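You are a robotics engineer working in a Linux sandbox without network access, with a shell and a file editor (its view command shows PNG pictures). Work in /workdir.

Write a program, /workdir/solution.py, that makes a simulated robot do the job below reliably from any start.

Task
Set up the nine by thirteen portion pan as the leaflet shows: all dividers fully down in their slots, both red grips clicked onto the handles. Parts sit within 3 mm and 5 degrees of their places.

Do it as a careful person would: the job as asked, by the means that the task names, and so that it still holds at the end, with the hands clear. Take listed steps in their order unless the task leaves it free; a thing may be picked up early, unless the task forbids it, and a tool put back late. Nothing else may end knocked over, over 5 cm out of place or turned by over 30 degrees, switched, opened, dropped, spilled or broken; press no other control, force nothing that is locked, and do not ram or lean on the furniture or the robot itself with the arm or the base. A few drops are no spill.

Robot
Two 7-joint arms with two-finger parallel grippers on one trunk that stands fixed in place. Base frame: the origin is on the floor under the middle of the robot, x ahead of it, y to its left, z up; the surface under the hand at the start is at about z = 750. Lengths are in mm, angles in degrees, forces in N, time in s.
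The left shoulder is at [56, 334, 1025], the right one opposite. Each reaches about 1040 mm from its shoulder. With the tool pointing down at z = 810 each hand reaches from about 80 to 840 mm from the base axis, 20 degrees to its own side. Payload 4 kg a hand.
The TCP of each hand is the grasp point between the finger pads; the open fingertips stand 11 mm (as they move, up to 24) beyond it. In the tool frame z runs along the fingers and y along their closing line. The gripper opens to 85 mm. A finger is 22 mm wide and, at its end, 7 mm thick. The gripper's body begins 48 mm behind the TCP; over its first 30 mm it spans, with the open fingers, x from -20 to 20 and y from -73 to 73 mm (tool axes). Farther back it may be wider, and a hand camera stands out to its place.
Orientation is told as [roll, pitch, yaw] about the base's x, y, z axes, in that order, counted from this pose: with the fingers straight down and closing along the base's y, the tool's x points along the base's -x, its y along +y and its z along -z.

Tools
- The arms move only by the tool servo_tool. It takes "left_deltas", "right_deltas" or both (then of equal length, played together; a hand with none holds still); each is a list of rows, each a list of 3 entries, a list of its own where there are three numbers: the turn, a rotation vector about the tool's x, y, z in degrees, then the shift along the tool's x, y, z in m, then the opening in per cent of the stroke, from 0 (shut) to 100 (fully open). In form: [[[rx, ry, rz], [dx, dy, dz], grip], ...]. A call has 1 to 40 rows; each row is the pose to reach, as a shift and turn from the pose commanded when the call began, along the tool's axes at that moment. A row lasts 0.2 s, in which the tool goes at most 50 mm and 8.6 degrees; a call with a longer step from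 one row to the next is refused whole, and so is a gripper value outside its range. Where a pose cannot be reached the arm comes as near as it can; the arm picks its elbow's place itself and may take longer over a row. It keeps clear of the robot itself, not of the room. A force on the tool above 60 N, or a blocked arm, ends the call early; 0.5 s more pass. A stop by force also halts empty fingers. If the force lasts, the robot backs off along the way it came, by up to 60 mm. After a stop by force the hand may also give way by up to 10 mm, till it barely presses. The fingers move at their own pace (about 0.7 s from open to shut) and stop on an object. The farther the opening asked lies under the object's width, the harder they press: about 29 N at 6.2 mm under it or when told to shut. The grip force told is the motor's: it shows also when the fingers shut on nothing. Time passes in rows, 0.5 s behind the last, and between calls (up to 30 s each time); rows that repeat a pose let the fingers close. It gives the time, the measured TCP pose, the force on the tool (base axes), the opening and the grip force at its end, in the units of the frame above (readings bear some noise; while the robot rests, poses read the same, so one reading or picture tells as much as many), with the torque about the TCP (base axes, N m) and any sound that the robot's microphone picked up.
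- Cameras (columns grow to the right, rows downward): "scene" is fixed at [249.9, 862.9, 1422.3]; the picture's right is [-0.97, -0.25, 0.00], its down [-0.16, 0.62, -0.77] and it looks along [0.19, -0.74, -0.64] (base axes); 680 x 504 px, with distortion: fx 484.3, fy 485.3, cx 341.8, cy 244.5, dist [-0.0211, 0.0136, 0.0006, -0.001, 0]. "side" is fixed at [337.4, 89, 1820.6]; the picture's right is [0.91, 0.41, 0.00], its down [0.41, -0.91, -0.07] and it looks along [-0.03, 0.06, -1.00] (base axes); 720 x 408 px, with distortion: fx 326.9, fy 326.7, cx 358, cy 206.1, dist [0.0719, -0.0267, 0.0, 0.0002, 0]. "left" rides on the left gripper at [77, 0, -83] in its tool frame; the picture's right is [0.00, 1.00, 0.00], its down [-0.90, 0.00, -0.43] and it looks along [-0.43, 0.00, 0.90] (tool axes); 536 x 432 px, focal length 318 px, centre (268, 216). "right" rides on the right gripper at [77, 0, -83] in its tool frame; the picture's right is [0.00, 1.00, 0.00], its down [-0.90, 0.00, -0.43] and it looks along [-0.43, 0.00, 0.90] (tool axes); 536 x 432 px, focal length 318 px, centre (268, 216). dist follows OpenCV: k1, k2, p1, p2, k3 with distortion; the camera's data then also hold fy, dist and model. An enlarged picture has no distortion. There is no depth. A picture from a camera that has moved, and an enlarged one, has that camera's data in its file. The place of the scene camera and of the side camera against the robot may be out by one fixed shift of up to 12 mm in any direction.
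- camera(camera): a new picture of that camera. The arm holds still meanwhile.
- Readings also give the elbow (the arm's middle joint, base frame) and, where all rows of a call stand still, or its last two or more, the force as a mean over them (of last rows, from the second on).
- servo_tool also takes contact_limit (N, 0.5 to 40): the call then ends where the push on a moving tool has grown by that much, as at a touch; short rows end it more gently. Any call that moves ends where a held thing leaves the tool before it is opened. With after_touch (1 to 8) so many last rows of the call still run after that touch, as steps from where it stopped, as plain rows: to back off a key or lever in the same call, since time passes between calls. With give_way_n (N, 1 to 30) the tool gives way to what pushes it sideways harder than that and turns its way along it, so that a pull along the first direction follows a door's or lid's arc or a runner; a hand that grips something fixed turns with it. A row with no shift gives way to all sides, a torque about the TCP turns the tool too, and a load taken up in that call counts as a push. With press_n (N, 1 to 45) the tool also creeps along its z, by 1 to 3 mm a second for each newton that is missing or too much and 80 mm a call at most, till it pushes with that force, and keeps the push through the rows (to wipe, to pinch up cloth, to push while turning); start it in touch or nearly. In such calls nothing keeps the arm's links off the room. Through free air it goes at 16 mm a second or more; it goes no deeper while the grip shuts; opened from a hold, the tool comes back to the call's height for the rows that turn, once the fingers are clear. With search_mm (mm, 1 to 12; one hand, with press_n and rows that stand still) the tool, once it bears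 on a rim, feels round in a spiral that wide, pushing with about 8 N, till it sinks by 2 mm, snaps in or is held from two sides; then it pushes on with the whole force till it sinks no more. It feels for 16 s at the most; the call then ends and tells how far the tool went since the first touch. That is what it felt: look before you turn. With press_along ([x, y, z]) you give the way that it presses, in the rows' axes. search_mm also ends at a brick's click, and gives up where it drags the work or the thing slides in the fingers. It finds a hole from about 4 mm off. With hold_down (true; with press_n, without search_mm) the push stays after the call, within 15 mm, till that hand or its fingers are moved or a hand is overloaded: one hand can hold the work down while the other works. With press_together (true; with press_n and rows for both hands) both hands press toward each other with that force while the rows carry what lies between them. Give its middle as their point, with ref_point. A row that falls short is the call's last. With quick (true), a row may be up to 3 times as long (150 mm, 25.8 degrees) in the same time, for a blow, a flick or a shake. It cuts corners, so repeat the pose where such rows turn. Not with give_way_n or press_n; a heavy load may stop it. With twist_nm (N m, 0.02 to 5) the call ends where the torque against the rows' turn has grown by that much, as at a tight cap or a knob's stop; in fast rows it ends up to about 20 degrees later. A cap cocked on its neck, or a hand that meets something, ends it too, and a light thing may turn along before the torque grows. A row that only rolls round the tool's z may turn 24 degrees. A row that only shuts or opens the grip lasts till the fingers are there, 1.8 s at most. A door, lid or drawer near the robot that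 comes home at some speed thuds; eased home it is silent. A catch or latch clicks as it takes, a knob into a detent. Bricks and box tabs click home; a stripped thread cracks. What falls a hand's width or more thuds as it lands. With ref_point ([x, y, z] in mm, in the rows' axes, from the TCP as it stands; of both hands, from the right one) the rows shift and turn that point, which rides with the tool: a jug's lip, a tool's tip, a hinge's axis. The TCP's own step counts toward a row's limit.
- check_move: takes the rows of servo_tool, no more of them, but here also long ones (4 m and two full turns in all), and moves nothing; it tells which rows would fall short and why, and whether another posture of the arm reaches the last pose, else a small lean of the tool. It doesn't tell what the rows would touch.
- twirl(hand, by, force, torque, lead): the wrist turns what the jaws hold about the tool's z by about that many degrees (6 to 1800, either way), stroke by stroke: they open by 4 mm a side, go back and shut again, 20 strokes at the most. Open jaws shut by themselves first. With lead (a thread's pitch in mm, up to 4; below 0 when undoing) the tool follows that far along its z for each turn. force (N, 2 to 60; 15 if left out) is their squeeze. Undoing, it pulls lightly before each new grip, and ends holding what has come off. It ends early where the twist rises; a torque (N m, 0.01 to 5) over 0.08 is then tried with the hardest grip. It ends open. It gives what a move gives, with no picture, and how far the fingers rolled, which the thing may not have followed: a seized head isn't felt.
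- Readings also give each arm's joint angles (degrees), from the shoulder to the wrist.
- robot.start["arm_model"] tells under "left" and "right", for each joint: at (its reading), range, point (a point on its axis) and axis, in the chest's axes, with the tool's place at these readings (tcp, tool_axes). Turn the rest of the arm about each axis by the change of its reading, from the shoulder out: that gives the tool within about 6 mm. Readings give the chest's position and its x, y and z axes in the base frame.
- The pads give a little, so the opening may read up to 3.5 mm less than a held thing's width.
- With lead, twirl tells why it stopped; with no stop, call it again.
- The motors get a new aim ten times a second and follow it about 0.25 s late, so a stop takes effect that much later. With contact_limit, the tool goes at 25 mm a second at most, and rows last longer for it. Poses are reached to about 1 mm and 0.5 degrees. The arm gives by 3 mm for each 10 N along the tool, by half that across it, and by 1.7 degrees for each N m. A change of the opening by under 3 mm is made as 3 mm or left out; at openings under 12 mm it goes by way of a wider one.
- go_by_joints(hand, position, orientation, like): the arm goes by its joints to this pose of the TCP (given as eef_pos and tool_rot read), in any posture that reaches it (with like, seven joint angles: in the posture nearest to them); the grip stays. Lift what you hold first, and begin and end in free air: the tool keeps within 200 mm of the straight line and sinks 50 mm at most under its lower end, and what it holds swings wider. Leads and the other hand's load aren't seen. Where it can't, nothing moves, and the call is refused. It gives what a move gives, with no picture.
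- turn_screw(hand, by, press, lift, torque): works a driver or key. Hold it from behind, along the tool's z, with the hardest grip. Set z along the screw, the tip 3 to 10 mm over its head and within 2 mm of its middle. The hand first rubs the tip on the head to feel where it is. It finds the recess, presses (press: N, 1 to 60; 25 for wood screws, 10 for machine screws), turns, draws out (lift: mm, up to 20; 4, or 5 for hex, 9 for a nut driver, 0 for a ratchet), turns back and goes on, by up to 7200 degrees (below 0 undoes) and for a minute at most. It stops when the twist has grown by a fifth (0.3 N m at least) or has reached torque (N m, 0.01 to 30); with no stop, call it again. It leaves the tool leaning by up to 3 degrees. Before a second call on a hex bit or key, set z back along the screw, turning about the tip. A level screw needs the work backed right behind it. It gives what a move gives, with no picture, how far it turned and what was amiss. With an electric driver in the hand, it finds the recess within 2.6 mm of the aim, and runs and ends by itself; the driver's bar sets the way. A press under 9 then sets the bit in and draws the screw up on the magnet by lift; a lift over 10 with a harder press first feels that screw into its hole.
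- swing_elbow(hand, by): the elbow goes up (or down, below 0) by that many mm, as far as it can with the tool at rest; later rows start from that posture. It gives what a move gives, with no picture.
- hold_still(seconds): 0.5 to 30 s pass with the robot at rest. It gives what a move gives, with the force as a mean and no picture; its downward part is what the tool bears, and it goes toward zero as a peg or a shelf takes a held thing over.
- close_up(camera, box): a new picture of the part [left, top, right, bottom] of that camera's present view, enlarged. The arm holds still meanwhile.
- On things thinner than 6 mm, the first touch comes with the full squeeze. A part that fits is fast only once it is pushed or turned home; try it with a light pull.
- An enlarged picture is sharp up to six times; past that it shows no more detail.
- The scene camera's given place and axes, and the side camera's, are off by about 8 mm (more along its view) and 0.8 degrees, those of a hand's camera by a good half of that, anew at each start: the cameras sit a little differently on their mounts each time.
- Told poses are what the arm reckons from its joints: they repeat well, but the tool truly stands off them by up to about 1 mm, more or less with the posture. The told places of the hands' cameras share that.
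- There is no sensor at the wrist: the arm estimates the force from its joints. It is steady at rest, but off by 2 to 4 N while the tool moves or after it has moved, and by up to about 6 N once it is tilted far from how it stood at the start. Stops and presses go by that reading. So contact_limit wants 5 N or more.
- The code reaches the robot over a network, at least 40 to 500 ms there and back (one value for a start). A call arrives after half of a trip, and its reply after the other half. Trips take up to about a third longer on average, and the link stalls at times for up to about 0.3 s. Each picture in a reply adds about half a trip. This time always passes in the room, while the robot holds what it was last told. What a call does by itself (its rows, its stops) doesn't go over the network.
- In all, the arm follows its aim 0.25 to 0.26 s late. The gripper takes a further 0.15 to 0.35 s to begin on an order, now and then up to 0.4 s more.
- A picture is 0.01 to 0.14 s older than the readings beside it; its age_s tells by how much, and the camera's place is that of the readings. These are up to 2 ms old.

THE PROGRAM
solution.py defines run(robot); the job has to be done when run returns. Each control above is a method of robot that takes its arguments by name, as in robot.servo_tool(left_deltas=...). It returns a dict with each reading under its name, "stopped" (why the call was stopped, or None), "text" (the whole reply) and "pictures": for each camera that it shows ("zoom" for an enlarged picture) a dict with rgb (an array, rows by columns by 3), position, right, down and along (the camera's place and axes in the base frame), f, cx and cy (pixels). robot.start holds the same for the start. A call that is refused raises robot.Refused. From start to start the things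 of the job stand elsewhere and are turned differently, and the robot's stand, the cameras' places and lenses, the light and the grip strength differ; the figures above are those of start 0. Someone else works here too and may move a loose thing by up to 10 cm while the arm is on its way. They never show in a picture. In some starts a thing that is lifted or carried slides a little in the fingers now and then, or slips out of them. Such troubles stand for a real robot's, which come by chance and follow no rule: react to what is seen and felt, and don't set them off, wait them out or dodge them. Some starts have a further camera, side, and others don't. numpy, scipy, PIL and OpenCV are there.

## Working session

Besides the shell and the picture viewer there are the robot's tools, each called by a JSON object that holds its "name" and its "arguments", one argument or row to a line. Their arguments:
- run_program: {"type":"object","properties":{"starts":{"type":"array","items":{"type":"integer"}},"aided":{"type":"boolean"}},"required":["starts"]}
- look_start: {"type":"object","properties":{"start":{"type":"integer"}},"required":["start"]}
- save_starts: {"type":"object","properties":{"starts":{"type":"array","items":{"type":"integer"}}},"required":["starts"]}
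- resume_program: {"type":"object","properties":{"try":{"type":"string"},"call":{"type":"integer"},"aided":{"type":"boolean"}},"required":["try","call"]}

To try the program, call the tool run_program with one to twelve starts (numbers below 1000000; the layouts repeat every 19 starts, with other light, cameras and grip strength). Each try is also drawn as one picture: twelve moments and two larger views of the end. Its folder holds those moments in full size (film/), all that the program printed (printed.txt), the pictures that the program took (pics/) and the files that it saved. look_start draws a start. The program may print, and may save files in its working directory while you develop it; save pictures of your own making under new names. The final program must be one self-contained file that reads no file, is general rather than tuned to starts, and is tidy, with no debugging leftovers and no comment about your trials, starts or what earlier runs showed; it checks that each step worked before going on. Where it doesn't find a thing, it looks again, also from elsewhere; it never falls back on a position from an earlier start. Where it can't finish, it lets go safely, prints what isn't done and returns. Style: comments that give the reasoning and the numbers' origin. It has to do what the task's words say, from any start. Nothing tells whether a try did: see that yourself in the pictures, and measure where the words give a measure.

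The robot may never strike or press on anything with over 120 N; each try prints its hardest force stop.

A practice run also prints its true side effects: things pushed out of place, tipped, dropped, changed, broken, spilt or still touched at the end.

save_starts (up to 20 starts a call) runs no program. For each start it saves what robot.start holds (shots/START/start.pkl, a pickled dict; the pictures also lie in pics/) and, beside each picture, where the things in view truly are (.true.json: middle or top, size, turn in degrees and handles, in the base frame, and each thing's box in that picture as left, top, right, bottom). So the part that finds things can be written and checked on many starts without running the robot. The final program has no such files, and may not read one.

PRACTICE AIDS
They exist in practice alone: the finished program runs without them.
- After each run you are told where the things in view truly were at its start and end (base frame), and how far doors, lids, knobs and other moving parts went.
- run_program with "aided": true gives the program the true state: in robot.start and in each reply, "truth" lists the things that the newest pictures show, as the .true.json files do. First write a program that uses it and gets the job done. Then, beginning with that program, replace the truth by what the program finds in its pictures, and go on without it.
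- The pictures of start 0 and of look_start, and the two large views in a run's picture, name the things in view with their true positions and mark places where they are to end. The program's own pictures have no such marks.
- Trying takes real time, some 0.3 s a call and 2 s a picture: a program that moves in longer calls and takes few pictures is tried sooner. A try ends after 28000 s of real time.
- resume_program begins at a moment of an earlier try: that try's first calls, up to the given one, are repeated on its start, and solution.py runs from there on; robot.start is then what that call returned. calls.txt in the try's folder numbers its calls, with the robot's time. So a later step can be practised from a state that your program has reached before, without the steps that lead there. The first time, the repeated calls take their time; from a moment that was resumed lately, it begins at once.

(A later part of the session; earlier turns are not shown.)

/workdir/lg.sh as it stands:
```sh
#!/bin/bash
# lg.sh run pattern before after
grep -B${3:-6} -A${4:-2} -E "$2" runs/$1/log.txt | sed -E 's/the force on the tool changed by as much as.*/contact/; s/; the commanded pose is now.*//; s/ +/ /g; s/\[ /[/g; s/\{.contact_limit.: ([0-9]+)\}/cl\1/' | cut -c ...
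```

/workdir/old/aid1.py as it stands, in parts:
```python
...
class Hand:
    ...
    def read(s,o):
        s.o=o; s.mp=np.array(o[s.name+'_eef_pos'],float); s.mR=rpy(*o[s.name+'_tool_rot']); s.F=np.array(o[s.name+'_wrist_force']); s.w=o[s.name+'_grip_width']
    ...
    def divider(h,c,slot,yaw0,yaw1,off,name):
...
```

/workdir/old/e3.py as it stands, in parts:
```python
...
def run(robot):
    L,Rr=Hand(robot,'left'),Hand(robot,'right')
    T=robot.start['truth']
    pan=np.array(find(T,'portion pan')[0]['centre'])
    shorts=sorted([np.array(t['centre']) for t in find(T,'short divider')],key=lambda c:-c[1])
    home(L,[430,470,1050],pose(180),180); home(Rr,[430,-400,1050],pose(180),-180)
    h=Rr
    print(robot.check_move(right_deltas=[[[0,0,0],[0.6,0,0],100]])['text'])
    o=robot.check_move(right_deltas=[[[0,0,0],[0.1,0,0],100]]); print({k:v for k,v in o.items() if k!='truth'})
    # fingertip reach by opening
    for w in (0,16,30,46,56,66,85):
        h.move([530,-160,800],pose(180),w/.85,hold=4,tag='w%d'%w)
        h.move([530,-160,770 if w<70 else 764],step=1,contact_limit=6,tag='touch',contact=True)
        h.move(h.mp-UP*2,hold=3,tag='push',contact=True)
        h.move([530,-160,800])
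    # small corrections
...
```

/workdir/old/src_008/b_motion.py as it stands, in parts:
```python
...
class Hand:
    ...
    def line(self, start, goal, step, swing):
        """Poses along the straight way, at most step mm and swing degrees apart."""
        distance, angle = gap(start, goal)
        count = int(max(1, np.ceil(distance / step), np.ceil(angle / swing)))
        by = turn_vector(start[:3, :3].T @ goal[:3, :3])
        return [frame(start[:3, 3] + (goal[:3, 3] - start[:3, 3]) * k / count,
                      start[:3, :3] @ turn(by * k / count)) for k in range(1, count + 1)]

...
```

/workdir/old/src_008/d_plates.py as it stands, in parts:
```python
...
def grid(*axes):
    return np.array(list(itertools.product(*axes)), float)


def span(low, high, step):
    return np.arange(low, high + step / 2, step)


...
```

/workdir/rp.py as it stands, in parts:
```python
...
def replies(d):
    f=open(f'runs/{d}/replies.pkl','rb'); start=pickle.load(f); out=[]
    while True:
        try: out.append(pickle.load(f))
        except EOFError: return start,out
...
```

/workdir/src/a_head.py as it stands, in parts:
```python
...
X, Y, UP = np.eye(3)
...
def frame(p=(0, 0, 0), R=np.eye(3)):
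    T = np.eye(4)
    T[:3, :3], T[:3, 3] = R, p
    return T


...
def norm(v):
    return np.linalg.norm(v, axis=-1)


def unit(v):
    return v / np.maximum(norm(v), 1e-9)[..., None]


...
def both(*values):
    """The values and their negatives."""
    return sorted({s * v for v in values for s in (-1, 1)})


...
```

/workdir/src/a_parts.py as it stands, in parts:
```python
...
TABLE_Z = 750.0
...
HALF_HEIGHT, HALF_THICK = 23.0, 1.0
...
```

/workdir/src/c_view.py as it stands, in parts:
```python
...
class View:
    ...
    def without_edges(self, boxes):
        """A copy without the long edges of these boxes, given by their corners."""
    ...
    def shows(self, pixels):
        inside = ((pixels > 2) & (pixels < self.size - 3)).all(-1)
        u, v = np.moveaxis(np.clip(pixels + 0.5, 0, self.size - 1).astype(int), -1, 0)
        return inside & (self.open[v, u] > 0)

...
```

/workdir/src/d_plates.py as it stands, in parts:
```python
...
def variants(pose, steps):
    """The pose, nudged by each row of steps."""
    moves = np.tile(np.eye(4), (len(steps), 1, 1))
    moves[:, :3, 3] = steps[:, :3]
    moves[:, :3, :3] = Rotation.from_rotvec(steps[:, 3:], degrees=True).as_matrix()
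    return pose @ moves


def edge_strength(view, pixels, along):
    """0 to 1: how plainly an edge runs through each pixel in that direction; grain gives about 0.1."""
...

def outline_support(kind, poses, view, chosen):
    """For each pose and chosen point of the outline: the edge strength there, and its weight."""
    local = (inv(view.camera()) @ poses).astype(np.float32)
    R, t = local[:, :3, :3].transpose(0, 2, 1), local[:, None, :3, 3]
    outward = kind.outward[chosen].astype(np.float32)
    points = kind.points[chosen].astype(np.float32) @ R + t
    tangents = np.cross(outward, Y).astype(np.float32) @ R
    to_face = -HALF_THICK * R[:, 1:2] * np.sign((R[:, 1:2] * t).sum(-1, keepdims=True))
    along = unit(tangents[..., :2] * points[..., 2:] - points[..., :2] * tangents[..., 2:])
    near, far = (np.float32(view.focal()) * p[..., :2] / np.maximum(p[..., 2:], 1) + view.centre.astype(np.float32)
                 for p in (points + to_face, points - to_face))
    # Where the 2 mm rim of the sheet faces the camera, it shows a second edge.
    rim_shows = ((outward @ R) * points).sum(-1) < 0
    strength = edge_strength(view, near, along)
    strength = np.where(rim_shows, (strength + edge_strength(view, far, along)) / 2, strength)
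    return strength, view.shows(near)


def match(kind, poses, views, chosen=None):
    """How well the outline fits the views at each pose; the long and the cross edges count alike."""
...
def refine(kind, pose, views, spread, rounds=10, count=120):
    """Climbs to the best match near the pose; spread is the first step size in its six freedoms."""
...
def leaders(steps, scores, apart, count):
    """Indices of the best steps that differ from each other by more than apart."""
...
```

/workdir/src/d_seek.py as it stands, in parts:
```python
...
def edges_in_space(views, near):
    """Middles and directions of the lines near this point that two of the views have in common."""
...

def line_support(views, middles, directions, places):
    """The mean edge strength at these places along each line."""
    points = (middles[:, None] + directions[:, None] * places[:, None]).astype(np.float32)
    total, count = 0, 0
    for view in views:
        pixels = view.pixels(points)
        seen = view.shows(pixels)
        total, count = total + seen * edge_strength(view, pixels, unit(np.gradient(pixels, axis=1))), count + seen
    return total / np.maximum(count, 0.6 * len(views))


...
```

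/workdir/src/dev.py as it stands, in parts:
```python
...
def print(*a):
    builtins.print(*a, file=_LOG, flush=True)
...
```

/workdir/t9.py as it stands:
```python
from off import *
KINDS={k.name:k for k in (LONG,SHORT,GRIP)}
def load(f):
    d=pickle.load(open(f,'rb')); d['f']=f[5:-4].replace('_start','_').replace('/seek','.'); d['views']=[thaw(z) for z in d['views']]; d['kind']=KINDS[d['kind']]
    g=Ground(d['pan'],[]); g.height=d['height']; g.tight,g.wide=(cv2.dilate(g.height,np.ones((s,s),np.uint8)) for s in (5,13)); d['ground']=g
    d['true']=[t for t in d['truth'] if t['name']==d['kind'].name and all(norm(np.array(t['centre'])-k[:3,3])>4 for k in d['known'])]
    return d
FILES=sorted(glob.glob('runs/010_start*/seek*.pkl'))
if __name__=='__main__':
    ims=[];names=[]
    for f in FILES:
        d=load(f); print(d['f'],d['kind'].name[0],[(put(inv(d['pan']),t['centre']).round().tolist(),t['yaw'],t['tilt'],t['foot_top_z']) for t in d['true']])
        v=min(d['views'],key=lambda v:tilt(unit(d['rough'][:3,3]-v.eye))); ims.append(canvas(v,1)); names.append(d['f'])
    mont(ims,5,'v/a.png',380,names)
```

View /workdir/v/a.png

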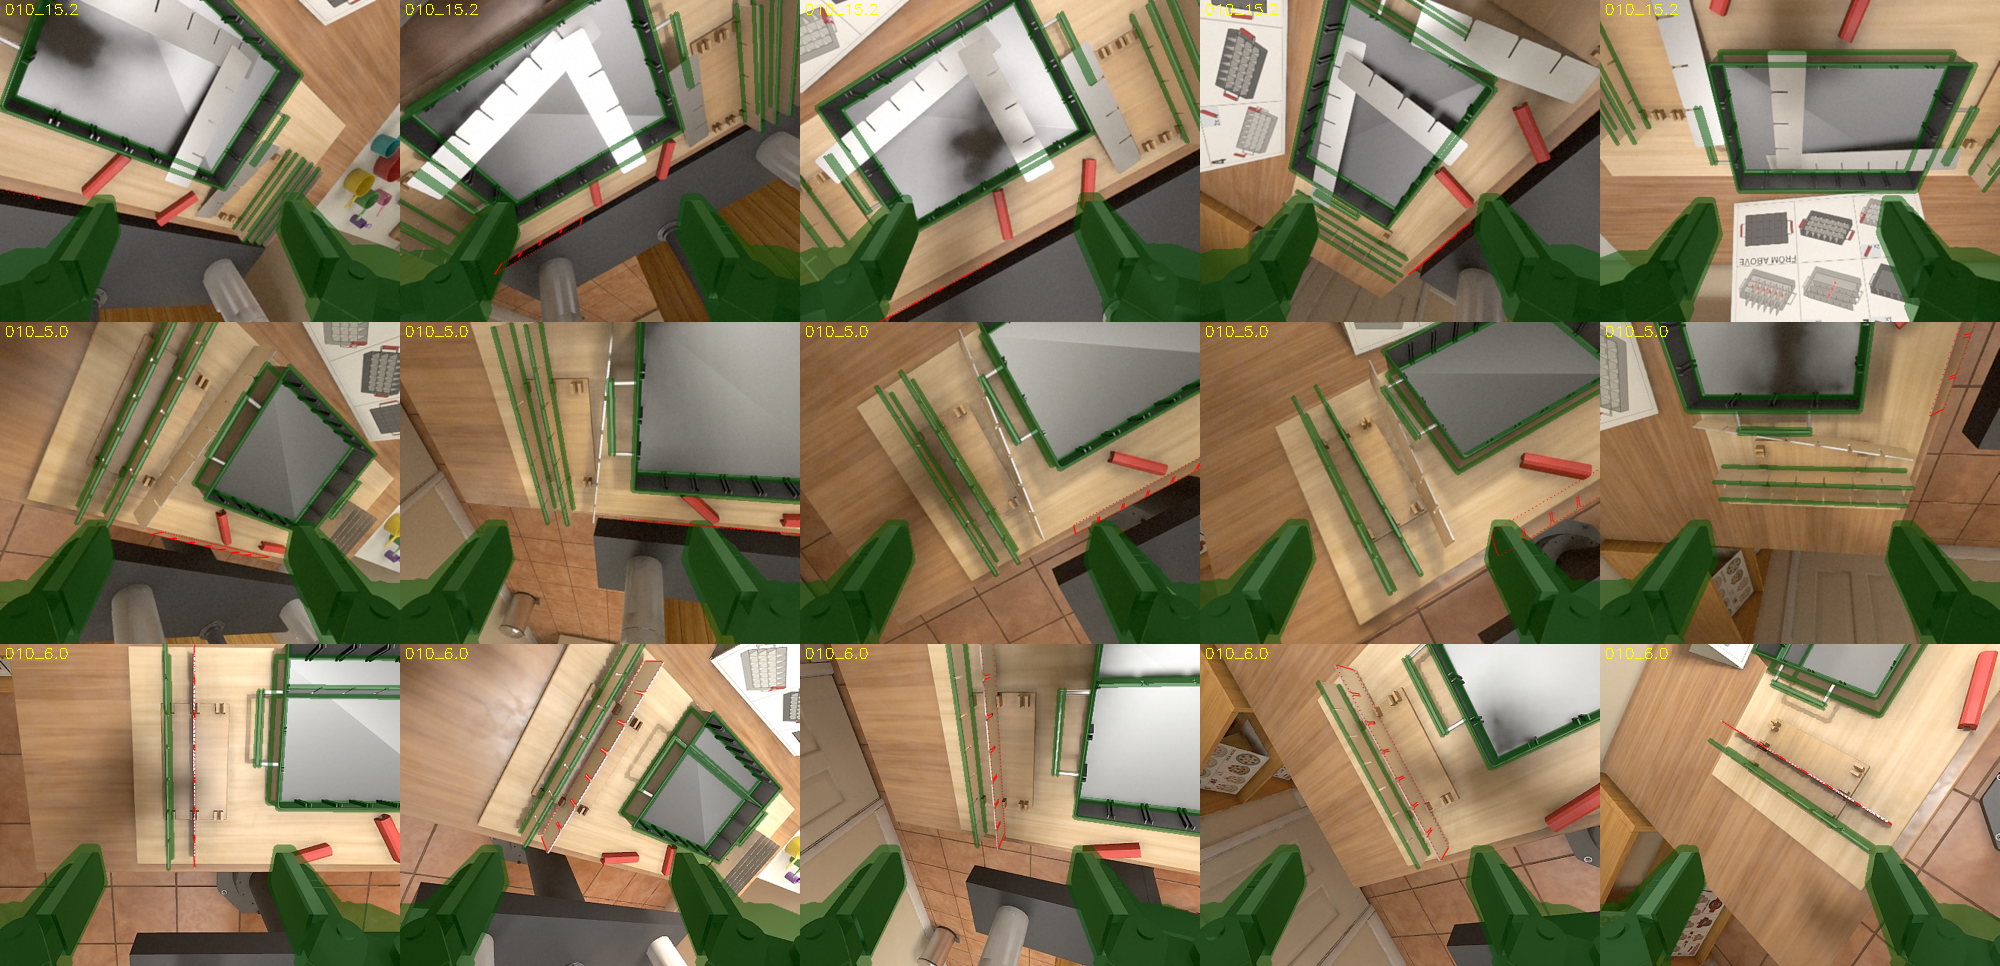

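```bash
cd /workdir; python - <<'E'
s=open('src/d_plates.py').read()
s=s.replace('''def outline_support(''','''def broadside(poses, view):
    """0 to 1: how much of its face each divider shows; seen edge-on, its outline is a single line."""
    facing = np.abs((unit(view.eye - poses[:, :3, 3]) * poses[:, :3, 1]).sum(1))
    return np.clip(facing / 0.3 - 0.3, 0, 1)[:, None]


def outline_support(''')
s=s.replace("    return strength, view.shows(near)\n","    return strength, view.shows(near) * np.where(kind.lengthwise[chosen], 1, broadside(poses, view))\n")
open('src/d_plates.py','w').write(s)
s=open('src/d_seek.py').read()
a=s.index('def line_support')
s=s[:a]+'''def line_support(views, middles, directions, places, weights):
    """The mean edge strength at these places along each line; the views count with their weights."""
    points = (middles[:, None] + directions[:, None] * places[:, None]).astype(np.float32)
    total, count = 0, 0
    for view, weight in zip(views, weights):
        pixels = view.pixels(points)
        seen = view.shows(pixels) * weight
        total, count = total + seen * edge_strength(view, pixels, unit(np.gradient(pixels, axis=1))), count + seen
    return total / np.maximum(count, 0.6 * len(views))


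def long_edges(kind, views, near):
    """Edges as long as the divider: each one's strength and a pose with x along it, the plainest first."""
    middles, directions = edges_in_space(views, near).transpose(1, 0, 2)
    places = span(-2.4, 2.4, 1 / 15) * kind.half
    support = line_support(views, middles, directions, places, np.ones(len(views)))
    # The edges of board and table run on past both ends.
    window = np.r_[[-0.025] * 6, 0, [1 / 31] * 31, 0, [-0.025] * 6]
    support = ndimage.correlate1d(support, window, 1, mode="constant")
    middles, scores = middles + directions * places[support.argmax(1), None], support.max(1)
    edges = []
    while scores.size and scores.max() > 0.2 and len(edges) < 30:
        k = scores.argmax()
        across = unit(np.cross(UP + 0.01 * Y, directions[k]))
        edges.append((scores[k], frame(middles[k], np.array([directions[k], across, np.cross(directions[k], across)]).T)))
        ends = middles[:, None] + directions[:, None] * [[-60], [60]] - middles[k]
        scores = scores * (norm(np.cross(ends, directions[k])).max(1) > 3.5)
    return edges


def seek_divider(kind, plain_views, rough, known):
    """The pose of a divider that lies in any way near the rough one, and its match.

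    The edges of the known boxes are left out, for a wall of the pan looks much like a divider.
    """
    views = [view.without_edges(known) for view in plain_views]
    sheets, rolls = [], span(0, 358.5, 1.5)
    for strength, edge in long_edges(kind, views, rough[:3, 3]):
        # The other long edge lies anywhere round the first, but not under the table.
        poses = variants(edge, grid([0], [0], [0], rolls, [0], [0])) @ frame(UP * HALF_HEIGHT)
        others = poses[:, :3, 3] + poses[:, :3, 2] * HALF_HEIGHT
        second = line_support(views, others, poses[:, :3, 0], np.linspace(-1, 1, 31) * kind.half,
                              [broadside(poses, view) for view in views]).mean(1) * (others[:, 2] > TABLE_Z - 5)
        sheets += [(strength + 0.5 * second[k], poses[k]) for k in leaders(rolls[:, None], second, 7, 6)]
    tries = []
    for _, sheet in sorted(sheets, key=lambda item: -item[0])[:50]:
        # The ends and notches are slid along both.
        poses = variants(sheet, grid(span(-50, 50, 1), [0], [0], (0, 180), [0], [0]))
        pose = poses[match(kind, poses, views, ~kind.lengthwise).argmax()]
        tries.append((match(kind, pose[None], views)[0], pose))
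    spread = np.array([1, 1, 1, 2, 0.4, 0.4])
    fits = [refine(kind, pose, views, spread, 7, 80) for _, pose in sorted(tries, key=lambda item: -item[0])[:8]]
    return sorted(fits, key=lambda fit: -fit[1])
'''
open('src/d_seek.py','w').write(s)
E
python t10.py
```

```text
010_10.0 l 4s 0.78 (0.82 0.74) err 1.0 [-24, 213, 1]
010_10.1 s 3s 0.78 (0.77 0.79) err 0.9 [-34, 47, 34] | 0.64 (0.60 0.68) err 3.9 [-33, 46, 38]
010_10.2 s 3s 0.50 (0.61 0.39) err 1.5 [-106, -284, 38] | 0.45 (0.72 0.19) err 15.4 [-106, -414, 37] | 0.44 (0.70 0.19) err 16.8 [-105, -416, 32]
010_11.0 l 4s 0.85 (0.87 0.84) err 2.3 [-36, 253, 22]
010_11.1 s 3s 0.75 (0.77 0.74) err 1.5 [-80, -135, 43] | 0.60 (0.67 0.53) err 4.7 [-81, -135, 47]
010_11.2 s 3s 0.66 (0.70 0.62) err 2.7 [-82, -168, 54] | 0.41 (0.64 0.17) err 228.7 [-253, 2, -3] | 0.41 (0.53 0.28) err 6.0 [-81, -170, 61]
010_15.0 l 4s 0.73 (0.74 0.72) err 0.6 [61, 48, 34]
010_15.1 s 3s 0.77 (0.78 0.76) err 1.7 [-109, -200, 34] | 0.58 (0.77 0.39) err 2.5 [-109, -401, 29] | 0.57 (0.76 0.38) err 8.0 [-109, -372, 23]
010_15.2 s 3s 0.73 (0.75 0.71) err 0.8 [-21, -70, 38] | 0.60 (0.65 0.56) err 3.3 [-22, -69, 41] | 0.47 (0.76 0.18) err 324.7 [-239, 168, 3]
010_4.0 l 4s 0.77 (0.81 0.72) err 1.0 [-58, 215, 4]
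010_4.1 s 3s 0.80 (0.80 0.80) err 1.2 [-97, -204, 1]
010_4.2 s 3s 0.88 (0.89 0.87) err 0.7 [-10, -1, 53]
010_5.0 l 4s 0.49 (0.60 0.38) err 1.0 [-40, 220, 28] | 0.39 (0.59 0.20) err 306.6 [-254, 2, 6] | 0.38 (0.58 0.17) err 154.7 [-66, 370, -1]
010_5.1 s 3s 0.60 (0.81 0.39) err 2.1 [-109, -249, 30] | 0.51 (0.80 0.22) err 7.3 [-109, -397, 24] | 0.49 (0.74 0.25) err 14.1 [-108, -400, 17]
010_5.2 s 3s 0.73 (0.75 0.70) err 1.4 [-33, -23, 33]
010_6.0 l 4s 0.63 (0.73 0.52) err 0.9 [-50, 293, 30] | 0.59 (0.73 0.46) err 4.6 [-50, 294, 26]
010_6.1 l 4s 0.85 (0.86 0.84) err 1.0 [-68, 154, 54]
010_6.2 s 3s 0.84 (0.85 0.84) err 0.9 [-78, -130, 43]
010_6.3 s 3s 0.71 (0.74 0.69) err 0.6 [-95, -183, 49] | 0.58 (0.73 0.42) err 1.1 [-108, -401, 30] | 0.52 (0.50 0.53) err 6.8 [-94, -187, 54]
010_7.0 l 4s 0.83 (0.85 0.81) err 0.7 [-35, 259, 23]
010_7.1 s 3s 0.76 (0.82 0.71) err 1.9 [-106, -195, 48]
010_7.2 s 3s 0.87 (0.89 0.85) err 1.1 [-15, -32, 52]
010_9.0 l 4s 0.75 (0.77 0.73) err 1.2 [0, 65, 35]
010_9.1 s 3s 0.75 (0.79 0.71) err 0.8 [-60, -92, 39]
010_9.2 s 3s 0.72 (0.75 0.68) err 1.7 [-84, -224, 12]
```

```bash
cd /workdir; cat t7.py | head -50; cat replay.py
```

```text
from off import *
s=pickle.load(open('shots/0/start.pkl','rb'))
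class R: start=s
link=Link(R); L,Rr=Hand(link,'left'),Hand(link,'right'); L.other,Rr.other=Rr,L
print([len(gripper_skin(w)) for w in (2,16,56)],[len(k.holds) for k in (LONG,SHORT,GRIP)])
def show(tag,kind,part,seat,blocks,pan):
    t=time.time(); g=choose_grasp([L,Rr],kind,part,seat,Ground(pan,blocks)); h=g and g.hold
    print(tag,g and (g.hand.name,'roll',h.roll,'along',h.along,'lean',h.lean,'depth',h.depth,'skew',round(g.skew),'yaw',round(bearing(-(part@g.pose)[:3,0]))),round(time.time()-t,1))
for px,py in ((448,162),(645,143),(645,-20),(446,0)):
    pan=level([px,py,762],0); B=pan_blocks(pan)+handle_blocks(pan); LB=[put(pan@s,LONG.corners) for s in LONG.slots]
    show('long',LONG,pan@level([-50,253,31],0),pan@LONG.slots[0],B,pan)
    show('short0',SHORT,pan@level([-108,-250,31],0),pan@SHORT.slots[0],B+LB,pan)
    show('flat long',LONG,pan@level([0,50,55],30)@frame(R=turn(X*90)),pan@LONG.slots[0],B,pan)
    show('flat short',SHORT,pan@level([-30,-50,51],5)@frame(R=turn(X*90)),pan@SHORT.slots[0],B+LB,pan)
    show('grip',GRIP,pan@level([-186,134,9.5],-41),pan@GRIP.slots[1],B+LB,pan)
    show('grip side',GRIP,pan@level([-186,134,10],-41)@frame(R=turn(X*90)),pan@GRIP.slots[1],B+LB,pan)
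"""Runs the built program against a recorded try; returns its namespace."""
from rp import *
import time
class Out(BaseException): pass
class Replay:
    class Refused(Exception): pass
    def __init__(s,d,upto=10**9): s.start,s.R=replies(d); s.i=0; s.n=0; s.upto=upto; s.truth=s.start.get('truth')
    def __getattr__(s,name):
        def call(**kw):
            if s.i>=len(s.R) or s.n>=s.upto: raise Out('end')
            r=s.R[s.i]; s.i+=1
            if r[0]=='refused': raise s.Refused(r[2])
            if r[1]!=name: raise Out(f'diverged at {r[0]}: {name} for {r[1]}')
            s.n=r[0]
            if r[3].get('truth') is not None and name in('camera','close_up'): s.truth=r[3]['truth']
            return r[3]
        return call
def load(d):
    src=open(f'runs/{d}/solution.py').read().split('# ======== development harness')[0]; ns={'print':lambda *a:None}; exec(compile(src,'sol','exec'),ns); return ns
def record(d,fn,upto=10**9):
    """arguments of every call of the top-level function fn in that try"""
    import copy
    ns=load(d); rob=Replay(d,upto); ns['SPY']=rob; calls=[]; f=ns[fn]
    def spy(*a,**k): r=f(*a,**k); calls.append((rob.n,a,k,r,rob.truth)); return r
    ns[fn]=spy
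    try: ns['run'](rob)
    except Out as e: print(e)
    except Exception as e: print('ended',repr(e))
    return ns,calls
def freeze(v):
    return dict(rgb=v.rgb.astype(np.uint8),told=v.told,f=v.f,centre=v.centre,open=v.open,lens=v.hand.lens,offset=v.hand.offset,name=v.hand.name)
```

```bash
cd /workdir; ./lg.sh 010_start4 "clicks 0" 8 3 200; grep -h "^watch" runs/009_start*/log.txt runs/010*/log.txt | sed -E 's/.*\] ([0-9.]+) rim (.*)/\1 \2/' | sort -n | awk '{a[NR]=$0} END{print NR; for(i=1;i<=12;i++) print a[i]; print a[int(NR/4)]; print a[int(NR/2)]; print a[NR]}'; grep -h "^watch" runs/009_start*/log.txt runs/010*/log.txt | sed -E 's/.* rim //' | awk '{print NF}' | sort | uniq -c;  grep -h "^watch" runs/009_start*/log.txt runs/010*/log.txt | sed -E 's/.* rim //' | tr -d '[]' | tr ' ' '\n' | grep . | sort -n | sed -n '1,3p;$p'; grep -h "last look" runs/009*/log.txt runs/010*/log.txt | grep "\]$" | sed -E 's/.*\] ([0-9.]+) (.*)/\2 \1/' | sort | sed -n '1,4p;$p'
```

```text
 #165 close_up right [97, 120, 438, 395] 
in hand [-0.8 -1.4 4.3] [-0. -2.3 -0.2] 0.83
 #166 342s r se [602.8 -242. 847. ] [0 -2 -180] F [0 0 -1] w 20.4 q [8 45 -2 78 1 60 -9] 
 #167 close_up right [102, 124, 445, 401] 
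in hand [1.3 0. 2.5] [-0. -1.5 -0.2] 0.85
 #168 343s r se [603.1 -242.2 845.5] [0 -3 -179] F [-1 -2 4] w 20.4 q [8 45 -2 76 1 61 -9] 
 #169 349s r se [603.2 -240.9 834.6] [0 -3 -180] F [0 1 4] w 20.4 q [8 46 -2 77 0 60 -9] cl24 ["stopped in row 23 (right hand): contact
 #170 351s r se [603.4 -241. 834.6] [0 -4 -180] F [0 0 3] w 20.4 q [8 47 -2 76 0 61 -9] cl10 ["stopped in row 8 (right hand): contact
clicks 0 4.840197147256504
 #171 352s r se [602.2 -240.5 833.7] [0 -4 -179] F [1 0 1] w 34.5 q [8 47 -2 76 1 61 -9] 
 #172 354s r se [602.1 -240.5 893.8] [0 -4 -179] F [-1 -2 -1] w 34.5 q [8 43 -2 72 0 69 -9] 
 #173 356s r se [633.3 -272. 983.5] [-10 -13 -180] F [0 0 0] w 85.2 q [-1 51 -4 40 -7 101 -4] 
71
0.45 [0.4 0.1]
0.48 [-0.1 -0.1]
0.49 [-0.2 -0.1]
0.5 [ 0.4 -0. ]
0.5 [ 0.4 -0. ]
0.5 [-0.1 -0.1]
0.51 [0.3 0. ]
0.53 [-0.1  0.4]
0.53 [1.  1.1]
0.53 [1.  1.1]
0.54 [-0.2  0.4]
0.54 [-0.2  0.4]
0.55 [1.2 1.3]
0.61 [0.7 0.3]
0.76 [-0.4 -0.5]
     49 2
     19 3
      3 4
-0.8
-0.8
-0.8
1.5
[0.8] 0.74
[0.8] 0.75
[0.8] 0.77
[0.8] 0.77
[0.9] 0.92
```

```bash
cd /workdir; grep -n -i "heard" runs/010_start4/log.txt | sed -E 's/q \[[^]]*\]//' | cut -c1-200; python - <<'E'
from rp import *
s,R=replies('010_start4')
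for r in R:
    if r[0] in (169,170): print([l for l in r[3]['text'].split('\n') if not l.startswith(('left','chest'))], len(r[2]['right_deltas']))
    if r[0]!='refused' and r[0]>170 and r[3].get('truth') and r[1] in('close_up',) : print(r[0],[t for t in r[3]['truth'] if 'grip' in t['name']])
E
cat runs/010_start4/calls.txt | sed -n 165,175p | cut -c1-200
```

```text
249:   #200 415s l se [599.5 159.1 827.3] [   0    1 -180] F [-6  5 17] w 20.1  {'contact_limit': 24} ['heard: snap']
['time_s: 348.8', 'right_eef_pos: [603.2, -240.9, 834.6]', 'right_tool_rot: [-0.4, -3.3, -179.9]', 'right_wrist_force: [0.0, 1.0, 3.7]', 'right_torque: [0.32, 0.06, 0.23]', 'right_grip_width: 20.4', 'right_gripper_force: 30.4', 'right_joint angles: [7.8, 46.4, -1.6, 76.6, 0.3, 60.2, -9.0]', 'right_elbow: [363.0, -294.0, 1314.9]', "right joints allow a turn about the tool's z of: [200.0, -220.0]", "stopped in row 23 (right hand): the force on the tool changed by as much as was asked; the commanded pose now lies on the row's line, as far along as the tool got"] 24
['time_s: 351.1', 'right_eef_pos: [603.4, -241.0, 834.6]', 'right_tool_rot: [-0.5, -3.6, -179.9]', 'right_wrist_force: [0.0, 0.5, 3.1]', 'right_torque: [0.3, 0.08, 0.32]', 'right_grip_width: 20.4', 'right_gripper_force: 30.7', 'right_joint angles: [7.7, 46.7, -1.7, 76.2, 0.2, 60.7, -8.9]', 'right_elbow: [364.1, -294.9, 1314.1]', "right joints allow a turn about the tool's z of: [200.0, -220.0]", "stopped in row 8 (right hand): the force on the tool changed by as much as was asked; the commanded pose now lies on the row's line, as far along as the tool got"] 10
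174 [{'name': 'silicone grip', 'centre': [397.0, 99.0, 771.0], 'size': [20.0, 90.0, 19.0], 'yaw': -16.0, 'tilt': 0, 'foot_top_z': [762.0, 781.0]}, {'name': 'silicone grip', 'centre': [599.0, -242.0, 813.0], 'size': [20.0, 90.0, 19.0], 'yaw': 90.0, 'tilt': 0, 'foot_top_z': [803.0, 822.0]}]
176 [{'name': 'silicone grip', 'centre': [397.0, 99.0, 771.0], 'size': [20.0, 90.0, 19.0], 'yaw': -16.0, 'tilt': 0, 'foot_top_z': [762.0, 781.0]}, {'name': 'silicone grip', 'centre': [599.0, -242.0, 813.0], 'size': [20.0, 90.0, 19.0], 'yaw': 90.0, 'tilt': 0, 'foot_top_z': [803.0, 822.0]}]
178 [{'name': 'silicone grip', 'centre': [397.0, 99.0, 771.0], 'size': [20.0, 90.0, 19.0], 'yaw': -16.0, 'tilt': 0, 'foot_top_z': [762.0, 781.0]}, {'name': 'silicone grip', 'centre': [599.0, -242.0, 813.0], 'size': [20.0, 90.0, 19.0], 'yaw': 90.0, 'tilt': 0, 'foot_top_z': [803.0, 822.0]}]
184 [{'name': 'silicone grip', 'centre': [397.0, 99.0, 771.0], 'size': [20.0, 90.0, 19.0], 'yaw': -16.0, 'tilt': 0, 'foot_top_z': [762.0, 781.0]}, {'name': 'silicone grip', 'centre': [599.0, -242.0, 813.0], 'size': [20.0, 90.0, 19.0], 'yaw': 90.0, 'tilt': 0, 'foot_top_z': [803.0, 822.0]}]
186 [{'name': 'silicone grip', 'centre': [397.0, 99.0, 771.0], 'size': [20.0, 90.0, 19.0], 'yaw': -16.0, 'tilt': 0, 'foot_top_z': [762.0, 781.0]}, {'name': 'silicone grip', 'centre': [599.0, -242.0, 813.0], 'size': [20.0, 90.0, 19.0], 'yaw': 90.0, 'tilt': 0, 'foot_top_z': [803.0, 822.0]}]
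188 [{'name': 'silicone grip', 'centre': [397.0, 99.0, 771.0], 'size': [20.0, 90.0, 19.0], 'yaw': -16.0, 'tilt': 0, 'foot_top_z': [762.0, 781.0]}, {'name': 'silicone grip', 'centre': [599.0, -242.0, 813.0], 'size': [20.0, 90.0, 19.0], 'yaw': 90.0, 'tilt': 0, 'foot_top_z': [803.0, 822.0]}]
190 [{'name': 'silicone grip', 'centre': [397.0, 99.0, 771.0], 'size': [20.0, 90.0, 19.0], 'yaw': -16.0, 'tilt': 0, 'foot_top_z': [762.0, 781.0]}, {'name': 'silicone grip', 'centre': [599.0, -242.0, 813.0], 'size': [20.0, 90.0, 19.0], 'yaw': 90.0, 'tilt': 0, 'foot_top_z': [803.0, 822.0]}]
196 [{'name': 'silicone grip', 'centre': [600.0, 158.0, 851.0], 'size': [20.0, 90.0, 19.0], 'yaw': -90.0, 'tilt': 1, 'foot_top_z': [841.0, 861.0]}, {'name': 'silicone grip', 'centre': [599.0, -242.0, 813.0], 'size': [20.0, 90.0, 19.0], 'yaw': 90.0, 'tilt': 0, 'foot_top_z': [803.0, 822.0]}]
198 [{'name': 'silicone grip', 'centre': [600.0, 158.0, 831.0], 'size': [20.0, 90.0, 19.0], 'yaw': -90.0, 'tilt': 3, 'foot_top_z': [819.0, 843.0]}, {'name': 'silicone grip', 'centre': [599.0, -242.0, 813.0], 'size': [20.0, 90.0, 19.0], 'yaw': 90.0, 'tilt': 0, 'foot_top_z': [803.0, 822.0]}]
205 [{'name': 'silicone grip', 'centre': [600.0, 159.0, 812.0], 'size': [20.0, 90.0, 19.0], 'yaw': -90.0, 'tilt': 0, 'foot_top_z': [802.0, 821.0]}, {'name': 'silicone grip', 'centre': [599.0, -242.0, 813.0], 'size': [20.0, 90.0, 19.0], 'yaw': 90.0, 'tilt': 0, 'foot_top_z': [803.0, 822.0]}]
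207 [{'name': 'silicone grip', 'centre': [600.0, 159.0, 812.0], 'size': [20.0, 90.0, 19.0], 'yaw': -90.0, 'tilt': 0, 'foot_top_z': [802.0, 821.0]}, {'name': 'silicone grip', 'centre': [599.0, -242.0, 813.0], 'size': [20.0, 90.0, 19.0], 'yaw': 90.0, 'tilt': 0, 'foot_top_z': [803.0, 822.0]}]
209 [{'name': 'silicone grip', 'centre': [600.0, 159.0, 812.0], 'size': [20.0, 90.0, 19.0], 'yaw': -90.0, 'tilt': 0, 'foot_top_z': [802.0, 821.0]}, {'name': 'silicone grip', 'centre': [599.0, -242.0, 813.0], 'size': [20.0, 90.0, 19.0], 'yaw': 90.0, 'tilt': 0, 'foot_top_z': [803.0, 822.0]}]
165 339.2 s close_up
166 341.5 s servo_tool
167 341.7 s close_up
168 343.4 s servo_tool
169 348.8 s servo_tool
170 351.1 s servo_tool
171 352.4 s servo_tool
172 354.0 s servo_tool
173 355.8 s servo_tool
174 356.0 s close_up
175 358.3 s servo_tool
```

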